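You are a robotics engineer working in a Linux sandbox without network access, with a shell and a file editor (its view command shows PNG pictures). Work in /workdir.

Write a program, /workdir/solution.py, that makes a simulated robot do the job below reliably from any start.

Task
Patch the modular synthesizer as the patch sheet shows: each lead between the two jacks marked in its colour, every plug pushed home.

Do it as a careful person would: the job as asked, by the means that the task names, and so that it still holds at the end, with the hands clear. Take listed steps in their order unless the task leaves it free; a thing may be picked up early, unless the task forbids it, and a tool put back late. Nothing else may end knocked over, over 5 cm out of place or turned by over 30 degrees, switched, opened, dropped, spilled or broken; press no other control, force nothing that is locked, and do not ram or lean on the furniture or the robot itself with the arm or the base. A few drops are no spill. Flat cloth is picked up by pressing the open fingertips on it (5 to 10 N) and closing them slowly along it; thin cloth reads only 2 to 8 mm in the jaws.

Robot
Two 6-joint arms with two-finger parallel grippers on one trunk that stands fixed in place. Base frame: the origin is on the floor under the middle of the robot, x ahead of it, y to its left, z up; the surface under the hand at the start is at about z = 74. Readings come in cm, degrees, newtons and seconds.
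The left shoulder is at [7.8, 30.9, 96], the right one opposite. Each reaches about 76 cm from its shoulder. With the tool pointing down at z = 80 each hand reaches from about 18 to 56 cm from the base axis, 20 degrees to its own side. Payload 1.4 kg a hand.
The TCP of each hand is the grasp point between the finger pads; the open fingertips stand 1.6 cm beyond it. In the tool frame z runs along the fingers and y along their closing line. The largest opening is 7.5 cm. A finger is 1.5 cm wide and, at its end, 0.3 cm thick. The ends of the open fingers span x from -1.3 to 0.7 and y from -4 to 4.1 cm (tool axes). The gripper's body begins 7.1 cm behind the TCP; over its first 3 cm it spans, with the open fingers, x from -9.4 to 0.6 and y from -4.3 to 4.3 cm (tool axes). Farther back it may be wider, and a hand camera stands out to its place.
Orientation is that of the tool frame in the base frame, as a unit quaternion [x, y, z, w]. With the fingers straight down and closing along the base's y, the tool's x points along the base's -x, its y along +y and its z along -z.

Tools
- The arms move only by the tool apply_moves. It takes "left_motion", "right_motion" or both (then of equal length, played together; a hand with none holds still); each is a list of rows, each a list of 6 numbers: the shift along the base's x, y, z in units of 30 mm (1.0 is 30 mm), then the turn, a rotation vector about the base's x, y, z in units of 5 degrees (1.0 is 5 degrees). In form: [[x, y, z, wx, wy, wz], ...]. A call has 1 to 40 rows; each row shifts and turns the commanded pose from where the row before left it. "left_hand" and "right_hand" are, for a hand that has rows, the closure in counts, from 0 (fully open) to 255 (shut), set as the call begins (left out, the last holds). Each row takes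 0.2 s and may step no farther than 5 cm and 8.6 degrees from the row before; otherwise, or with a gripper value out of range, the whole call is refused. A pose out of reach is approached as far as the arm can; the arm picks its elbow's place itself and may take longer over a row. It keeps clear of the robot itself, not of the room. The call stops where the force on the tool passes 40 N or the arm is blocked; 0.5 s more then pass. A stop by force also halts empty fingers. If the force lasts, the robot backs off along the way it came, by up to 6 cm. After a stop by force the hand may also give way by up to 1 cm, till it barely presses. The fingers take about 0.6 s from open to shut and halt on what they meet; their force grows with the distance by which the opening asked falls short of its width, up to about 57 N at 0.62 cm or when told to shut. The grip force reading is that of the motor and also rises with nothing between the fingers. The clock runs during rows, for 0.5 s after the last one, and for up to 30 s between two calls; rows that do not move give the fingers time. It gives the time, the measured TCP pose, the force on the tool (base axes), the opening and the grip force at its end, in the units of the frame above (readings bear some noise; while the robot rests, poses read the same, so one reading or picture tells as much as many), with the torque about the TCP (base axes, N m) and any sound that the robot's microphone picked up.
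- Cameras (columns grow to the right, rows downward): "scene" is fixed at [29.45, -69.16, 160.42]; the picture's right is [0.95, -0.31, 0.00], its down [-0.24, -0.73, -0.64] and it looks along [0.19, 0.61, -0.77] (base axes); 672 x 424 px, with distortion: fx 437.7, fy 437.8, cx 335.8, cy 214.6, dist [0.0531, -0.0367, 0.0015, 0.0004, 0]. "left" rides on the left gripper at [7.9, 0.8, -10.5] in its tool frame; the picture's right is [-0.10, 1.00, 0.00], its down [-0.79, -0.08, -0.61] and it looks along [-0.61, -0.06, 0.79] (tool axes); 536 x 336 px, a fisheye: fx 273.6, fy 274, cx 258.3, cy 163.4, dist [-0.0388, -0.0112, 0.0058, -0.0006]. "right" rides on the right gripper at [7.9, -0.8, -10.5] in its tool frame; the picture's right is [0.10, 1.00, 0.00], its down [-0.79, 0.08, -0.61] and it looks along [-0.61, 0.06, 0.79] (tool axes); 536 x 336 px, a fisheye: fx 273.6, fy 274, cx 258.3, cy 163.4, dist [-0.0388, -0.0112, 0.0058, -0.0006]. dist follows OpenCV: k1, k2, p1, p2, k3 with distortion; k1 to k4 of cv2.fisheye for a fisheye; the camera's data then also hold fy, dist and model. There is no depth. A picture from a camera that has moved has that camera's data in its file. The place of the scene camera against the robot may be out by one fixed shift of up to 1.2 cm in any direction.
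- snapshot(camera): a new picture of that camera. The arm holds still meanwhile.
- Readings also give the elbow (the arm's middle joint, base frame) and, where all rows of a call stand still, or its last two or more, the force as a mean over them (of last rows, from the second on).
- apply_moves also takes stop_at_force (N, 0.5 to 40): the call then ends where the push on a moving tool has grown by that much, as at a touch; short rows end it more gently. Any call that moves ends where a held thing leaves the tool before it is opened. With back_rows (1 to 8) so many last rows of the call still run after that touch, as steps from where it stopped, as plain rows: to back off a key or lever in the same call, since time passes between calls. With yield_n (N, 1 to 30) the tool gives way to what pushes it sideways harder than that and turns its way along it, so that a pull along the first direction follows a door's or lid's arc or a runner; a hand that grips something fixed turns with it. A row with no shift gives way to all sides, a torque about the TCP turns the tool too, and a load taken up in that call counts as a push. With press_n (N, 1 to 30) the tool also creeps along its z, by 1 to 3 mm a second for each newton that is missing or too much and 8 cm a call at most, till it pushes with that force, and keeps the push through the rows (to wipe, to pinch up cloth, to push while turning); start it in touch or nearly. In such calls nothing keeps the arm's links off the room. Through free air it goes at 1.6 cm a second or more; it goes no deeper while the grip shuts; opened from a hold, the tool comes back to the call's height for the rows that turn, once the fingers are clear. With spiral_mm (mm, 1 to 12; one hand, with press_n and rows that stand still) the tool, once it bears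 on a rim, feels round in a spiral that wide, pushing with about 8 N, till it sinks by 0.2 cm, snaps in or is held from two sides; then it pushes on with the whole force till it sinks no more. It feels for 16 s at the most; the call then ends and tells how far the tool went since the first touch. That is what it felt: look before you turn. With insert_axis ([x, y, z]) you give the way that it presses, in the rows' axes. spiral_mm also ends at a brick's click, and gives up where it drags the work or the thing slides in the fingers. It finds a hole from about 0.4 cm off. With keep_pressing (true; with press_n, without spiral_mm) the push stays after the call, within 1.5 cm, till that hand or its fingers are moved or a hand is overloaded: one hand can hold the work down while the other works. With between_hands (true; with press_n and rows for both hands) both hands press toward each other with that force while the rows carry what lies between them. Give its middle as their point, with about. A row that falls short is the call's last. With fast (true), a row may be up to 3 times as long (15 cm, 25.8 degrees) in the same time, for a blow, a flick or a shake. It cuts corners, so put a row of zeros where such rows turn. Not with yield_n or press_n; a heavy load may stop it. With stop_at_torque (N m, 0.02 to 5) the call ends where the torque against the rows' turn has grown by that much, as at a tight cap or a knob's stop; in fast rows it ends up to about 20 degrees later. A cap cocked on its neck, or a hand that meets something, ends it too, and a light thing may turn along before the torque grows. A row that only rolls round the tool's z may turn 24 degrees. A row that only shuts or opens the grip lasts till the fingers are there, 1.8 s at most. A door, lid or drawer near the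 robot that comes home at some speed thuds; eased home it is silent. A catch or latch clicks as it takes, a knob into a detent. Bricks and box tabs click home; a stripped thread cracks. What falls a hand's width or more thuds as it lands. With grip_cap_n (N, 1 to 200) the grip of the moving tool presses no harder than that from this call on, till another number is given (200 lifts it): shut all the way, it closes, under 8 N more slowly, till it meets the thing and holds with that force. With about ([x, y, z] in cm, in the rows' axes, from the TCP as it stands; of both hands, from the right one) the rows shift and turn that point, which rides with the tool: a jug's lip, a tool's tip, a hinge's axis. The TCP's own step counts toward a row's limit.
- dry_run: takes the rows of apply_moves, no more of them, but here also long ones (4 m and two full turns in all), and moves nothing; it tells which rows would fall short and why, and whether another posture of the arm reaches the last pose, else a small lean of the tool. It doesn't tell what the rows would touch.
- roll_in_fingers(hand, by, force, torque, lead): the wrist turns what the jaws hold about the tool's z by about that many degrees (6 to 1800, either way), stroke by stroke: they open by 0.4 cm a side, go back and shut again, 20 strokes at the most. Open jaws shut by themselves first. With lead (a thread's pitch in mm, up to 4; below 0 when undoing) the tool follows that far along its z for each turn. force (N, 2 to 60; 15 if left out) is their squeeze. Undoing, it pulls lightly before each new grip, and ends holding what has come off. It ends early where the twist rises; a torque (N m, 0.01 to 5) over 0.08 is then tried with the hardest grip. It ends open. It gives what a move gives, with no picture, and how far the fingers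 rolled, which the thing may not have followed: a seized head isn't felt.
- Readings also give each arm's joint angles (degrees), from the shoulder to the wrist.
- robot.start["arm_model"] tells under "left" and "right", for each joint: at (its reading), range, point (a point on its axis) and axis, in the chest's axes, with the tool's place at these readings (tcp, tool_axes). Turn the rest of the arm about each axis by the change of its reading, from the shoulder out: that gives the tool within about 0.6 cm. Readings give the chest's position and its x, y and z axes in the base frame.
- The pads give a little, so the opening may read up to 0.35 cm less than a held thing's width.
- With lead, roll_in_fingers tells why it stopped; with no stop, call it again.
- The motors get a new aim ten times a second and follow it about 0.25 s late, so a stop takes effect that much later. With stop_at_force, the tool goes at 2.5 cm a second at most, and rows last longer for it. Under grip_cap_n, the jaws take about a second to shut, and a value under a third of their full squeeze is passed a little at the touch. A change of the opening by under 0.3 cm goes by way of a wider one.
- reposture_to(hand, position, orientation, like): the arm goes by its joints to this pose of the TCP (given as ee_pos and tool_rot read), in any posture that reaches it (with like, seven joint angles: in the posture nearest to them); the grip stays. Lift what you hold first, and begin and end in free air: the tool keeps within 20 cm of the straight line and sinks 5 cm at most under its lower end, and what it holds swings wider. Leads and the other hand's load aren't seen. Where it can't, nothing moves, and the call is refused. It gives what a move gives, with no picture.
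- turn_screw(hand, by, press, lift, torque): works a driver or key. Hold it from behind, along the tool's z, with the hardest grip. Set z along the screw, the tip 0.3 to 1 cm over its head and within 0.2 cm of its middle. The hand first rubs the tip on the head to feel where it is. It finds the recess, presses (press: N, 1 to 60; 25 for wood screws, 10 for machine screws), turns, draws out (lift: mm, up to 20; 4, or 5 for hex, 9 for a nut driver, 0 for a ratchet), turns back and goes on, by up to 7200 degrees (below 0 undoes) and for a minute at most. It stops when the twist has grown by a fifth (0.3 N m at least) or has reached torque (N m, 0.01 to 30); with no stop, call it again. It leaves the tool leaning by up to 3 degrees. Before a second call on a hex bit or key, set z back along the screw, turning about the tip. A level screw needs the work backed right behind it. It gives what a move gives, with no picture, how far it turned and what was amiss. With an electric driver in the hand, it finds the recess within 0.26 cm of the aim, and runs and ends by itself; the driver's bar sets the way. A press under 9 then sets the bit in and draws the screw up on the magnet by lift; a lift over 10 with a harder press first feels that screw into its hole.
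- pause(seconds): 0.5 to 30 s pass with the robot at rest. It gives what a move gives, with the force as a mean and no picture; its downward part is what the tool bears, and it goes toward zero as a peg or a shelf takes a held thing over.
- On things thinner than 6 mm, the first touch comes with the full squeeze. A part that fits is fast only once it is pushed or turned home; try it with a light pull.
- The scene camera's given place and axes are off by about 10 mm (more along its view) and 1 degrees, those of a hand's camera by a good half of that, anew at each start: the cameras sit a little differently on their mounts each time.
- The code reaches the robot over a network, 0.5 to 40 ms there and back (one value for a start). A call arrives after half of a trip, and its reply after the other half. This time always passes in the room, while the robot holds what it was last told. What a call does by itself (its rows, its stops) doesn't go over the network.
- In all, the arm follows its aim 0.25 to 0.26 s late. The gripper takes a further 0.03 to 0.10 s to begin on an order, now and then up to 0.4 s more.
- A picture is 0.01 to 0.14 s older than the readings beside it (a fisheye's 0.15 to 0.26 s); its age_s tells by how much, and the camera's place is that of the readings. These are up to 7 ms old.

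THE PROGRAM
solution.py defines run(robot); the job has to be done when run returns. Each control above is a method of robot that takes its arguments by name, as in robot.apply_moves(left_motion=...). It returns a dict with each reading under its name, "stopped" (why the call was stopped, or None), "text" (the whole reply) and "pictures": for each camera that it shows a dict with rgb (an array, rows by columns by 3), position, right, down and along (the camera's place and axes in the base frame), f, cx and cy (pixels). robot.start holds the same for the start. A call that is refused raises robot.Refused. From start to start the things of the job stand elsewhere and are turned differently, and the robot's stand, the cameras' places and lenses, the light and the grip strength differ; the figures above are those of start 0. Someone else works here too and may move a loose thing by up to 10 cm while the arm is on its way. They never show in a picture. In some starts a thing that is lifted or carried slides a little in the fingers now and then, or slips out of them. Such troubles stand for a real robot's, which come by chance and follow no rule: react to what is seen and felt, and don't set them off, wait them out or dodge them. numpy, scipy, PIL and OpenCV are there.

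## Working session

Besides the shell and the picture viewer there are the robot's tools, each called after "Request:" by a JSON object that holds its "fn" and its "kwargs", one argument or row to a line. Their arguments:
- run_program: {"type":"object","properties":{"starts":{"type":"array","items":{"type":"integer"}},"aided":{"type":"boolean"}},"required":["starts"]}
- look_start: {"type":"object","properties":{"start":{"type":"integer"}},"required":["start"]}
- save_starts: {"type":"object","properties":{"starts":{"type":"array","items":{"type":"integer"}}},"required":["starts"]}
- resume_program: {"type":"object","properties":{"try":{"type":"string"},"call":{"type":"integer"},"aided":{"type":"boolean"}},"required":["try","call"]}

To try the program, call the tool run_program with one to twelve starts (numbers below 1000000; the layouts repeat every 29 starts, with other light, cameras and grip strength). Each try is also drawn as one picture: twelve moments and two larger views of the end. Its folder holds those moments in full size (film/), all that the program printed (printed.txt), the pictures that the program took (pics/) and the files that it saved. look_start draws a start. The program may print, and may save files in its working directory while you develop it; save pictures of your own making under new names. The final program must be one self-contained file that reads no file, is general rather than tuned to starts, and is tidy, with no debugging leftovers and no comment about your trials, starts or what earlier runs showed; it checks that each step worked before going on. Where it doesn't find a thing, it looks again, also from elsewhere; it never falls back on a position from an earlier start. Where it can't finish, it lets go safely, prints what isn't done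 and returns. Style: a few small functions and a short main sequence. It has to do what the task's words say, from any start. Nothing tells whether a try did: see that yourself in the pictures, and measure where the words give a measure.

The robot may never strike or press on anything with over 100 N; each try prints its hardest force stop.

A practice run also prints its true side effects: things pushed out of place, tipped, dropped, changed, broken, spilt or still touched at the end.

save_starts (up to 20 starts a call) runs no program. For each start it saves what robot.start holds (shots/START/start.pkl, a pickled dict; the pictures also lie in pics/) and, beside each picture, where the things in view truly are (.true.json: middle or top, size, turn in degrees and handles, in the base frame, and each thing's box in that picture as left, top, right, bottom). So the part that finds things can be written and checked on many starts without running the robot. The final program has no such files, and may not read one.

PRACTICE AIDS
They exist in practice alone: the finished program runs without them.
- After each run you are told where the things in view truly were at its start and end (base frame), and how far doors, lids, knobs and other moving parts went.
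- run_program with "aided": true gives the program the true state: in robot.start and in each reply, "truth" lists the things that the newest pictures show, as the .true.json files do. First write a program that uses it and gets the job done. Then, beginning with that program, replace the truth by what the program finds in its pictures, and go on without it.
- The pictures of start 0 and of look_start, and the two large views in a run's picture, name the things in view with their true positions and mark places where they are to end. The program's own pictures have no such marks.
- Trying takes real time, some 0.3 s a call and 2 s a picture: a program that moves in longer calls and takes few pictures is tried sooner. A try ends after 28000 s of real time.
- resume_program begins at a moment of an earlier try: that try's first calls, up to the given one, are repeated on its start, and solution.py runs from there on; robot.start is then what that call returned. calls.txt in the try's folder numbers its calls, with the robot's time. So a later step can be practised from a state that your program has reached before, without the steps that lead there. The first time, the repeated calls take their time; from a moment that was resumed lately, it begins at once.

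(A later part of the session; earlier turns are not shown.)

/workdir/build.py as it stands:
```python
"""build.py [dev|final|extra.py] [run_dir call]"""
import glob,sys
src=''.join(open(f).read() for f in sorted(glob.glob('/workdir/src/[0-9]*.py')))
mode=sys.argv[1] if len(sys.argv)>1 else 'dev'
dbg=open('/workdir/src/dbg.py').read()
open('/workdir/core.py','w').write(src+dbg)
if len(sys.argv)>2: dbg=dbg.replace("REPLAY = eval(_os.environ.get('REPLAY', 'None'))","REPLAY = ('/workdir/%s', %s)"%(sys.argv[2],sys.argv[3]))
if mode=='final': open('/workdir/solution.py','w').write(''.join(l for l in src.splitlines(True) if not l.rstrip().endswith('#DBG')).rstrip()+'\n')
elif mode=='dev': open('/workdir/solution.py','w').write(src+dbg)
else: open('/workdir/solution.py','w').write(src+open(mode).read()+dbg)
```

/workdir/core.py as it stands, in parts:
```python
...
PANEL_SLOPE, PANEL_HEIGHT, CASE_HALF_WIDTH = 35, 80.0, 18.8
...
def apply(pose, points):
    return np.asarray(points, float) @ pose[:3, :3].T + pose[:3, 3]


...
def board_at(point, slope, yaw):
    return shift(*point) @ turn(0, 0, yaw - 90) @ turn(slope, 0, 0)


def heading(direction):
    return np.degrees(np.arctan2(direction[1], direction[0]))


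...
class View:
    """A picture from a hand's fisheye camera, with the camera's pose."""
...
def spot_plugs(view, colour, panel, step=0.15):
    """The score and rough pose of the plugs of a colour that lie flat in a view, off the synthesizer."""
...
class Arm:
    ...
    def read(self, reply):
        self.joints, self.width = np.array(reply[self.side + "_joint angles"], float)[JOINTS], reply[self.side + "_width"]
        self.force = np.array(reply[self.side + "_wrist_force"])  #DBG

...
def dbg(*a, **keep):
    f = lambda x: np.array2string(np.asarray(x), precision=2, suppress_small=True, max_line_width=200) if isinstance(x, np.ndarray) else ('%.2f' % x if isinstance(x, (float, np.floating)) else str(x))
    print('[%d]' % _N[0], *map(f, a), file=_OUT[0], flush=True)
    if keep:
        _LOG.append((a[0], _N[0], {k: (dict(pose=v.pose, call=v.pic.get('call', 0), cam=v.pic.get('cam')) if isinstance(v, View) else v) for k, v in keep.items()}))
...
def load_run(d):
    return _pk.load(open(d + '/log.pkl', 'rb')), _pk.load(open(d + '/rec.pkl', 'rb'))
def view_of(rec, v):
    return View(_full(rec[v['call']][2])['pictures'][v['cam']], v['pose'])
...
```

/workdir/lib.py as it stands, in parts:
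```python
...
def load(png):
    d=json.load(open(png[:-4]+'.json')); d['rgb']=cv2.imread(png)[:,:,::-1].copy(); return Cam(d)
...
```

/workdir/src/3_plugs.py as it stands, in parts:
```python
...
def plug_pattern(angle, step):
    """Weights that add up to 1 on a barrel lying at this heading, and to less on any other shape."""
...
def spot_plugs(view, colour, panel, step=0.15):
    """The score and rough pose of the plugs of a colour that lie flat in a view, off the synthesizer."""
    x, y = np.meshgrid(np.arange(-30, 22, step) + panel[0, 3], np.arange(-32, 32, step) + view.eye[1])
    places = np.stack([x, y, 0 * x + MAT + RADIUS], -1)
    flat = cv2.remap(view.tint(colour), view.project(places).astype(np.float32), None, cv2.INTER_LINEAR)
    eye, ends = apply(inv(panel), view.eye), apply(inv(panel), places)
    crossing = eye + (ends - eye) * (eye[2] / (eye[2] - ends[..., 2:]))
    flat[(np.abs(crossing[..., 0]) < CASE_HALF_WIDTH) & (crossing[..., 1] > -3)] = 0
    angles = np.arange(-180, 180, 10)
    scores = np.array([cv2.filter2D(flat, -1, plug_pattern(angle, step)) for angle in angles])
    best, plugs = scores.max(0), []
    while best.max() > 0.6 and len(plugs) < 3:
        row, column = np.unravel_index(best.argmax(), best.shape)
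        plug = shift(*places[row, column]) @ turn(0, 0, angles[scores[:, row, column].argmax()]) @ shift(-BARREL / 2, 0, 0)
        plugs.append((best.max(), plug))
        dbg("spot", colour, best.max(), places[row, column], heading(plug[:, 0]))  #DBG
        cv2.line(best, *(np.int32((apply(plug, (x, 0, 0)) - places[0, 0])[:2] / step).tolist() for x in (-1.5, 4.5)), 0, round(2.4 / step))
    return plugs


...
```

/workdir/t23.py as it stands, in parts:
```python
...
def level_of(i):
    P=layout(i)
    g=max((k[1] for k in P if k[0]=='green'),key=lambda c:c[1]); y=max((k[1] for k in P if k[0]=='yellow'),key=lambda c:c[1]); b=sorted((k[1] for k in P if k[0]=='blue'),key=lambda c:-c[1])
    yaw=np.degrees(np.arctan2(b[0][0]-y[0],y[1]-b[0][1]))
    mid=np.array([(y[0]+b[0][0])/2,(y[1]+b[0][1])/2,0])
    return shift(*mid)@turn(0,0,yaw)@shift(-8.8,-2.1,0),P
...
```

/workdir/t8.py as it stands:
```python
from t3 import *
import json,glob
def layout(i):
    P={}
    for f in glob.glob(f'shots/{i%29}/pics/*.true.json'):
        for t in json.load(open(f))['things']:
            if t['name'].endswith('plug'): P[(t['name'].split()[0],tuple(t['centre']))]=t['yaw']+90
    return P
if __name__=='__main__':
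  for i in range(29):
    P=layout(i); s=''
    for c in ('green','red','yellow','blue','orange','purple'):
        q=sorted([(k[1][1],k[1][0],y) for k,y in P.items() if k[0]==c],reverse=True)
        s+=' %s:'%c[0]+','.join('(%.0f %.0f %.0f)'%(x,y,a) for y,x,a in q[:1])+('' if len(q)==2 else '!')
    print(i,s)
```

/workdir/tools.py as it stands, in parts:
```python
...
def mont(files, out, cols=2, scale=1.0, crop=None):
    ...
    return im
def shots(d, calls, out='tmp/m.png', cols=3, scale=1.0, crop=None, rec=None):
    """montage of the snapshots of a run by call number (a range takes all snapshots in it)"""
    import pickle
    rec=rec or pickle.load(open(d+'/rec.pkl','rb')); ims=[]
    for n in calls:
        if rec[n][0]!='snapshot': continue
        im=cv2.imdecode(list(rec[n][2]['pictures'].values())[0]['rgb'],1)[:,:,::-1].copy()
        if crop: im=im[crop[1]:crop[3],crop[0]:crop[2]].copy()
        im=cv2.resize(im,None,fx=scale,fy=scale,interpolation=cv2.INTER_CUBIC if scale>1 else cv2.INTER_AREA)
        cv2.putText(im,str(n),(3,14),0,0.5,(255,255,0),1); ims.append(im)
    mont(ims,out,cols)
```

```bash
cd /workdir
cp -r src src_017
cat > t24.py <<'E'
from t23 import *
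import core
core.dbg=lambda *a,**k:None
from tools import *
out=[]
for s in (1,2,3,4,5):
    try: log,rec=load_run(f'runs/017_start{s}')
    except Exception as e: print(s,e); continue
    panel=None; cols=[l.split()[2] for l in open(f'runs/017_start{s}/dbg.txt') if ' lookout ' in l]; k=0
    for l in log:
        if l[0]=='panel': panel=l[2]['panel']
        if l[0]=='lookout':
            colour=cols[k]; k+=1
            if l[2]['v'] is None: continue
            v=view_of(rec,l[2]['v']); T=[np.array(t['centre']) for t in rec[l[1]][2]['truth'] if t['name']==colour+' plug']
            out.append((s,l[1],colour,panel,l[2]['v']['pose'],_slimpic:=list(rec[l[1]][2]['pictures'].values())[0],T))
pickle.dump(out,open('tmp/lookouts.pkl','wb')); print(len(out))
E
python3 t24.py
cat > t25.py <<'E'
from t23 import *
import core
core.dbg=lambda *a,**k:None
L=pickle.load(open('tmp/lookouts.pkl','rb'))
for s,n,colour,panel,pose,pic,T in L:
    v=View({**pic,'rgb':cv2.imdecode(pic['rgb'],1)},pose); level=panel@inv(board_at((0,0,80),35,0))
    r=''
    for sc,p in spot_plugs(v,colour,panel):
        c=apply(p,(1.5,0,0)); ok=any(norm(c-t)<2.5 for t in T); a=apply(inv(level),c)
        r+=' %s%.2f(%.0f,%.0f,%.0f)'%('T' if ok else '?' if colour=='orange' else 'F',sc,a[0],a[1],heading(p[:,0]))
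    print(s,n,colour[:3],r,'| low:',sum(t[2]<76.5 for t in T))
E
python3 t25.py > tmp/o1.txt; cut -c1-120 tmp/o1.txt
```

```text
93
1 15 yel  T1.00(8,28,0) T1.00(8,23,0) F0.75(-10,24,-180) | low: 2
1 24 yel  T1.00(8,28,0) T1.00(8,23,0) F0.75(-11,24,-180) | low: 2
1 51 yel  T1.00(9,28,20) F0.92(-2,1,-50) F0.73(-11,21,-180) | low: 1
1 54 pur  T1.00(12,-45,0) T0.66(11,-41,0) | low: 2
1 85 pur  T0.98(6,-38,-40) F0.73(-2,-11,60) F0.61(-11,-25,-130) | low: 1
1 118 ora  ?0.76(-1,18,-180) | low: 0
1 120 ora  ?0.84(-22,2,80) ?0.70(-2,18,-180) | low: 0
1 122 ora  ?0.89(-22,-16,-100) ?0.88(-23,29,-90) ?0.87(-21,-21,100) | low: 0
1 127 ora  ?0.87(-1,18,-180) | low: 0
1 130 blu  T0.99(12,-24,0) T0.99(12,-28,0) | low: 2
1 186 blu  T1.00(4,-22,-30) | low: 1
1 189 red  T1.00(8,32,0) T1.00(8,36,0) F0.68(-8,32,-180) | low: 2
1 232 red  T1.00(-1,28,50) F0.66(-3,-0,-30) F0.65(-4,24,-130) | low: 1
1 234 gre  T1.00(9,40,0) T0.99(9,44,0) F0.79(-9,45,-180) | low: 2
1 264 gre  T0.99(4,28,50) | low: 1
1 273 gre  T0.99(4,28,50) | low: 1
1 282 gre  T0.99(4,28,50) | low: 1
1 284 gre  T0.98(4,28,50) F0.87(-2,3,-40) F0.61(1,25,-140) | low: 1
2 15 yel  T0.94(10,25,0) T0.91(9,29,0) F0.71(-9,23,-180) | low: 2
2 43 yel  T0.85(10,30,30) F0.64(-2,22,-150) F0.62(-11,16,110) | low: 1
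2 45 yel  F0.94(-1,9,-50) F0.69(9,29,-140) F0.64(-8,20,-180) | low: 1
2 48 pur  F1.00(14,-44,0) F0.73(11,-41,0) | low: 2
2 57 pur  T1.00(14,-44,0) | low: 2
2 95 pur  T0.96(12,-38,-40) F0.70(-2,-9,60) | low: 1
2 101 pur  T0.97(13,-38,-40) F0.69(-2,-9,60) | low: 1
2 107 pur  T0.99(13,-38,-40) F0.70(-2,-9,60) | low: 1
2 109 pur  T0.98(13,-38,-40) F0.78(-1,-16,50) | low: 1
2 112 pur  F0.61(-3,-29,160) | low: 1
2 115 pur  T0.99(12,-38,-40) | low: 1
2 118 pur  | low: 1
2 120 pur  | low: 1
2 122 ora  ?0.66(-2,18,-170) | low: 0
2 124 ora  ?0.84(-24,48,-90) ?0.70(-2,18,-180) | low: 0
2 126 ora  ?0.82(-1,-19,-40) ?0.65(-1,19,40) | low: 0
2 128 ora  ?0.73(-1,19,170) | low: 0
2 130 ora  | low: 0
2 133 ora  | low: 0
2 135 blu  T0.99(11,-24,0) T0.99(12,-28,0) | low: 2
2 163 blu  T1.00(10,-26,-30) F0.77(-2,-4,40) | low: 1
2 166 red  T1.00(9,33,0) T1.00(9,37,0) F0.68(-10,36,-180) | low: 2
2 175 red  T1.00(9,37,0) T1.00(10,33,0) F0.70(-10,31,-180) | low: 2
2 220 red  T1.00(5,35,30) F0.80(-2,14,-30) F0.69(-11,24,-160) | low: 1
2 246 gre  T1.00(9,41,0) T0.98(9,46,10) F0.75(-12,44,-180) | low: 2
2 273 gre  T0.99(3,32,50) F0.70(-1,24,-120) F0.68(-3,-1,-50) | low: 1
3 15 yel  T1.00(9,27,0) T1.00(8,23,0) F0.72(-11,25,-180) | low: 2
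3 45 yel  T1.00(10,28,30) F0.93(-2,0,-40) F0.64(-12,21,-160) | low: 1
3 48 pur  T1.00(6,-46,10) T0.94(6,-42,10) | low: 2
3 54 pur  T1.00(6,-46,10) T0.98(6,-42,10) | low: 2
3 60 pur  T1.00(6,-46,10) T0.98(6,-42,10) | low: 2
3 69 pur  T1.00(6,-46,10) T0.70(4,-42,-160) | low: 2
4 15 yel  T1.00(8,27,0) T1.00(9,23,0) F0.77(-11,23,-180) | low: 2
4 41 yel  T1.00(0,23,30) F0.81(-5,-1,-30) F0.73(-16,6,150) | low: 1
4 50 yel  T1.00(0,23,30) F0.77(-4,-1,-30) F0.71(-17,7,150) | low: 1
4 59 yel  F0.99(0,23,30) F0.79(-3,-1,-30) F0.70(-18,7,150) | low: 1
4 61 yel  T1.00(1,23,30) F0.92(-2,4,-20) F0.63(-3,21,-160) | low: 1
4 64 pur  T1.00(13,-45,0) | low: 2
4 107 pur  T0.98(12,-38,-40) F0.70(-2,-9,70) | low: 1
4 171 ora  ?0.89(-1,18,-180) ?0.87(-22,2,80) | low: 0
4 178 ora  ?0.88(-1,18,-170) ?0.87(-22,2,80) ?0.62(9,18,-10) | low: 0
4 185 ora  ?0.90(-1,18,-180) ?0.85(-22,1,80) | low: 0
4 188 blu  T1.00(12,-24,0) T1.00(12,-28,0) | low: 2
4 218 blu  T1.00(3,-22,-30) | low: 1
4 221 red  T1.00(8,31,0) T1.00(8,36,0) F0.68(-10,31,-180) | low: 2
4 230 red  T1.00(8,31,0) F1.00(8,35,0) F0.68(-10,31,-180) | low: 2
4 239 red  T1.00(8,31,0) T1.00(8,35,0) F0.67(-9,31,-180) | low: 2
4 271 red  T0.99(9,28,40) F0.80(-11,18,160) F0.73(-2,12,-30) | low: 1
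4 273 gre  T1.00(8,40,0) T1.00(8,44,0) F0.74(-9,44,-180) | low: 2
4 329 gre  F1.00(-8,31,80) F0.65(-10,23,-100) | low: 1
5 15 yel  T1.00(2,28,0) T1.00(2,24,0) F0.81(16,62,0) | low: 2
5 44 yel  T1.00(4,30,30) F0.88(17,62,0) F0.85(11,62,-180) | low: 1
5 71 pur  T1.00(1,-44,0) T1.00(1,-40,0) | low: 2
5 80 pur  T1.00(0,-44,0) T1.00(1,-40,0) | low: 2
5 89 pur  T1.00(1,-44,0) T1.00(1,-40,0) | low: 2
5 98 pur  T1.00(0,-44,0) T1.00(1,-40,0) | low: 2
5 107 pur  T1.00(1,-40,0) T1.00(1,-44,0) | low: 2
5 109 pur  T1.00(1,-44,0) T1.00(1,-40,0) | low: 2
5 112 pur  | low: 2
5 115 pur  T1.00(1,-40,0) T1.00(1,-44,0) | low: 2
5 118 pur  | low: 2
5 120 pur  | low: 2
5 125 blu  T1.00(1,-27,0) T1.00(1,-23,0) | low: 2
5 152 blu  T1.00(-2,-24,-50) | low: 1
5 163 blu  T0.99(-2,-24,-50) | low: 1
5 193 red  T1.00(3,33,0) T1.00(3,37,0) F0.64(-8,38,-180) | low: 2
5 226 red  T1.00(4,38,40) F0.82(-2,12,-30) F0.60(-11,24,-150) | low: 1
5 254 ora  ?1.00(1,-32,0) ?1.00(1,-36,0) | low: 0
5 263 ora  ?1.00(1,-36,0) ?1.00(1,-31,0) | low: 0
5 272 ora  ?1.00(1,-32,0) ?1.00(1,-36,0) | low: 0
5 298 ora  ?0.99(2,-28,-50) ?0.89(-3,-9,30) ?0.71(-12,-12,-170) | low: 0
5 301 gre  T1.00(3,41,0) T1.00(4,45,0) F0.72(-8,46,-180) | low: 2
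5 310 gre  T1.00(3,41,0) T0.99(3,45,0) F0.73(-8,46,-180) | low: 2
5 338 gre  T1.00(-1,31,60) F0.65(-3,25,-110) | low: 1
5 347 gre  T1.00(-1,30,60) F0.63(-3,25,-110) | low: 1
```

```bash
cd /workdir; cat > t26.py <<'E'
from t23 import *
from tools import *
L=pickle.load(open('tmp/lookouts.pkl','rb'))
want=[tuple(map(int,a.split(':'))) for a in sys.argv[1:]]
ims=[]
for s,n,colour,panel,pose,pic,T in L:
    if (s,n) in want:
        v=View({**pic,'rgb':cv2.imdecode(pic['rgb'],1)},pose)
        im=v.rgb[:,:,::-1].astype(np.uint8).copy(); cv2.putText(im,'%d:%d %s'%(s,n,colour),(3,14),0,.5,(255,255,0)); ims.append(im)
mont(ims,'tmp/m.png',2)
E
python3 t26.py 1:54 1:118 2:57 2:122 4:64 4:171
```

```text
(no output)
```

View /workdir/tmp/m.png

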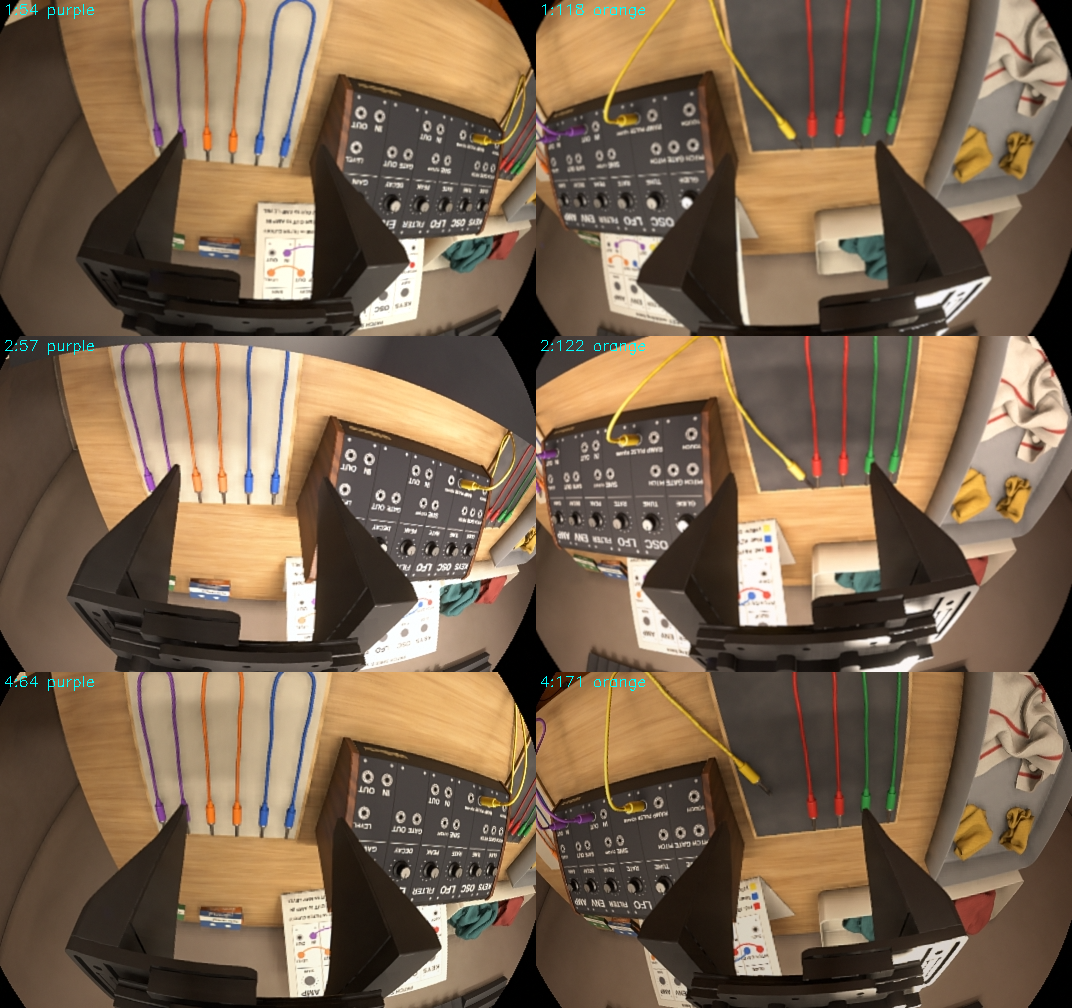

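```bash
cd /workdir; python3 - <<'E'
import re
s=open('src/3_plugs.py').read()
s=s.replace('''    flat[(np.abs(crossing[..., 0]) < CASE_HALF_WIDTH) & (crossing[..., 1] > -3)] = 0
    angles = np.arange(-180, 180, 10)
    scores = np.array([cv2.filter2D(flat, -1, plug_pattern(angle, step)) for angle in angles])
    best, plugs = scores.max(0), []
''','''    hidden = (np.abs(crossing[..., 0]) < CASE_HALF_WIDTH + 0.5) & (crossing[..., 1] > -3)
    angles = np.arange(-180, 180, 10)
    scores = np.array([cv2.filter2D(flat, -1, plug_pattern(angle, step)) for angle in angles])
    best, plugs = scores.max(0) * ~hidden, []
''')
open('src/3_plugs.py','w').write(s)
E
python3 build.py dev; python3 t25.py > tmp/o2.txt; grep -oE "[F?]0\.[89][0-9]\([^)]*\)" tmp/o2.txt | tr '\n' ' '; echo; grep -oE "T0\.[6-9][0-9]" tmp/o2.txt | sort | uniq -c | tr '\n' ' '; grep ora tmp/o2.txt
```

```text
F0.86(-1,-1,-50) ?0.84(-22,2,80) ?0.89(-22,-16,-100) ?0.88(-23,29,-90) ?0.87(-21,-21,100) ?0.85(-1,18,170) ?0.84(-24,48,-90) ?0.90(-1,-19,-40) F0.81(-1,13,150) F0.81(-5,-1,-30) F0.99(0,23,30) ?0.87(-22,2,80) ?0.80(-1,18,170) ?0.87(-22,2,80) ?0.81(-1,18,-180) ?0.85(-22,1,80) ?0.83(-1,18,-180) F0.80(-11,18,160) F0.81(16,62,0) F0.88(17,62,0) F0.85(11,62,-180) ?0.99(2,-28,-50) 
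      1 T0.66       1 T0.70       1 T0.85       1 T0.91       2 T0.94       1 T0.96       1 T0.97       7 T0.98      14 T0.99 1 118 ora  ?0.77(-1,18,-180) | low: 0
1 120 ora  ?0.84(-22,2,80) ?0.70(-2,18,-180) | low: 0
1 122 ora  ?0.89(-22,-16,-100) ?0.88(-23,29,-90) ?0.87(-21,-21,100) | low: 0
1 127 ora  ?0.85(-1,18,170) | low: 0
2 122 ora  ?0.70(-2,18,160) | low: 0
2 124 ora  ?0.84(-24,48,-90) ?0.70(-2,18,0) | low: 0
2 126 ora  ?0.90(-1,-19,-40) ?0.65(-1,19,40) | low: 0
2 128 ora  ?0.73(-1,19,170) | low: 0
2 130 ora  | low: 0
2 133 ora  | low: 0
4 171 ora  ?0.87(-22,2,80) ?0.80(-1,18,170) | low: 0
4 178 ora  ?0.87(-22,2,80) ?0.81(-1,18,-180) ?0.62(9,18,-10) | low: 0
4 185 ora  ?0.85(-22,1,80) ?0.83(-1,18,-180) | low: 0
5 254 ora  ?1.00(1,-32,0) ?1.00(1,-36,0) | low: 0
5 263 ora  ?1.00(1,-36,0) ?1.00(1,-31,0) | low: 0
5 272 ora  ?1.00(1,-32,0) ?1.00(1,-36,0) | low: 0
5 298 ora  ?0.99(2,-28,-50) ?0.76(-2,-8,30) ?0.71(-12,-12,-170) | low: 0
```

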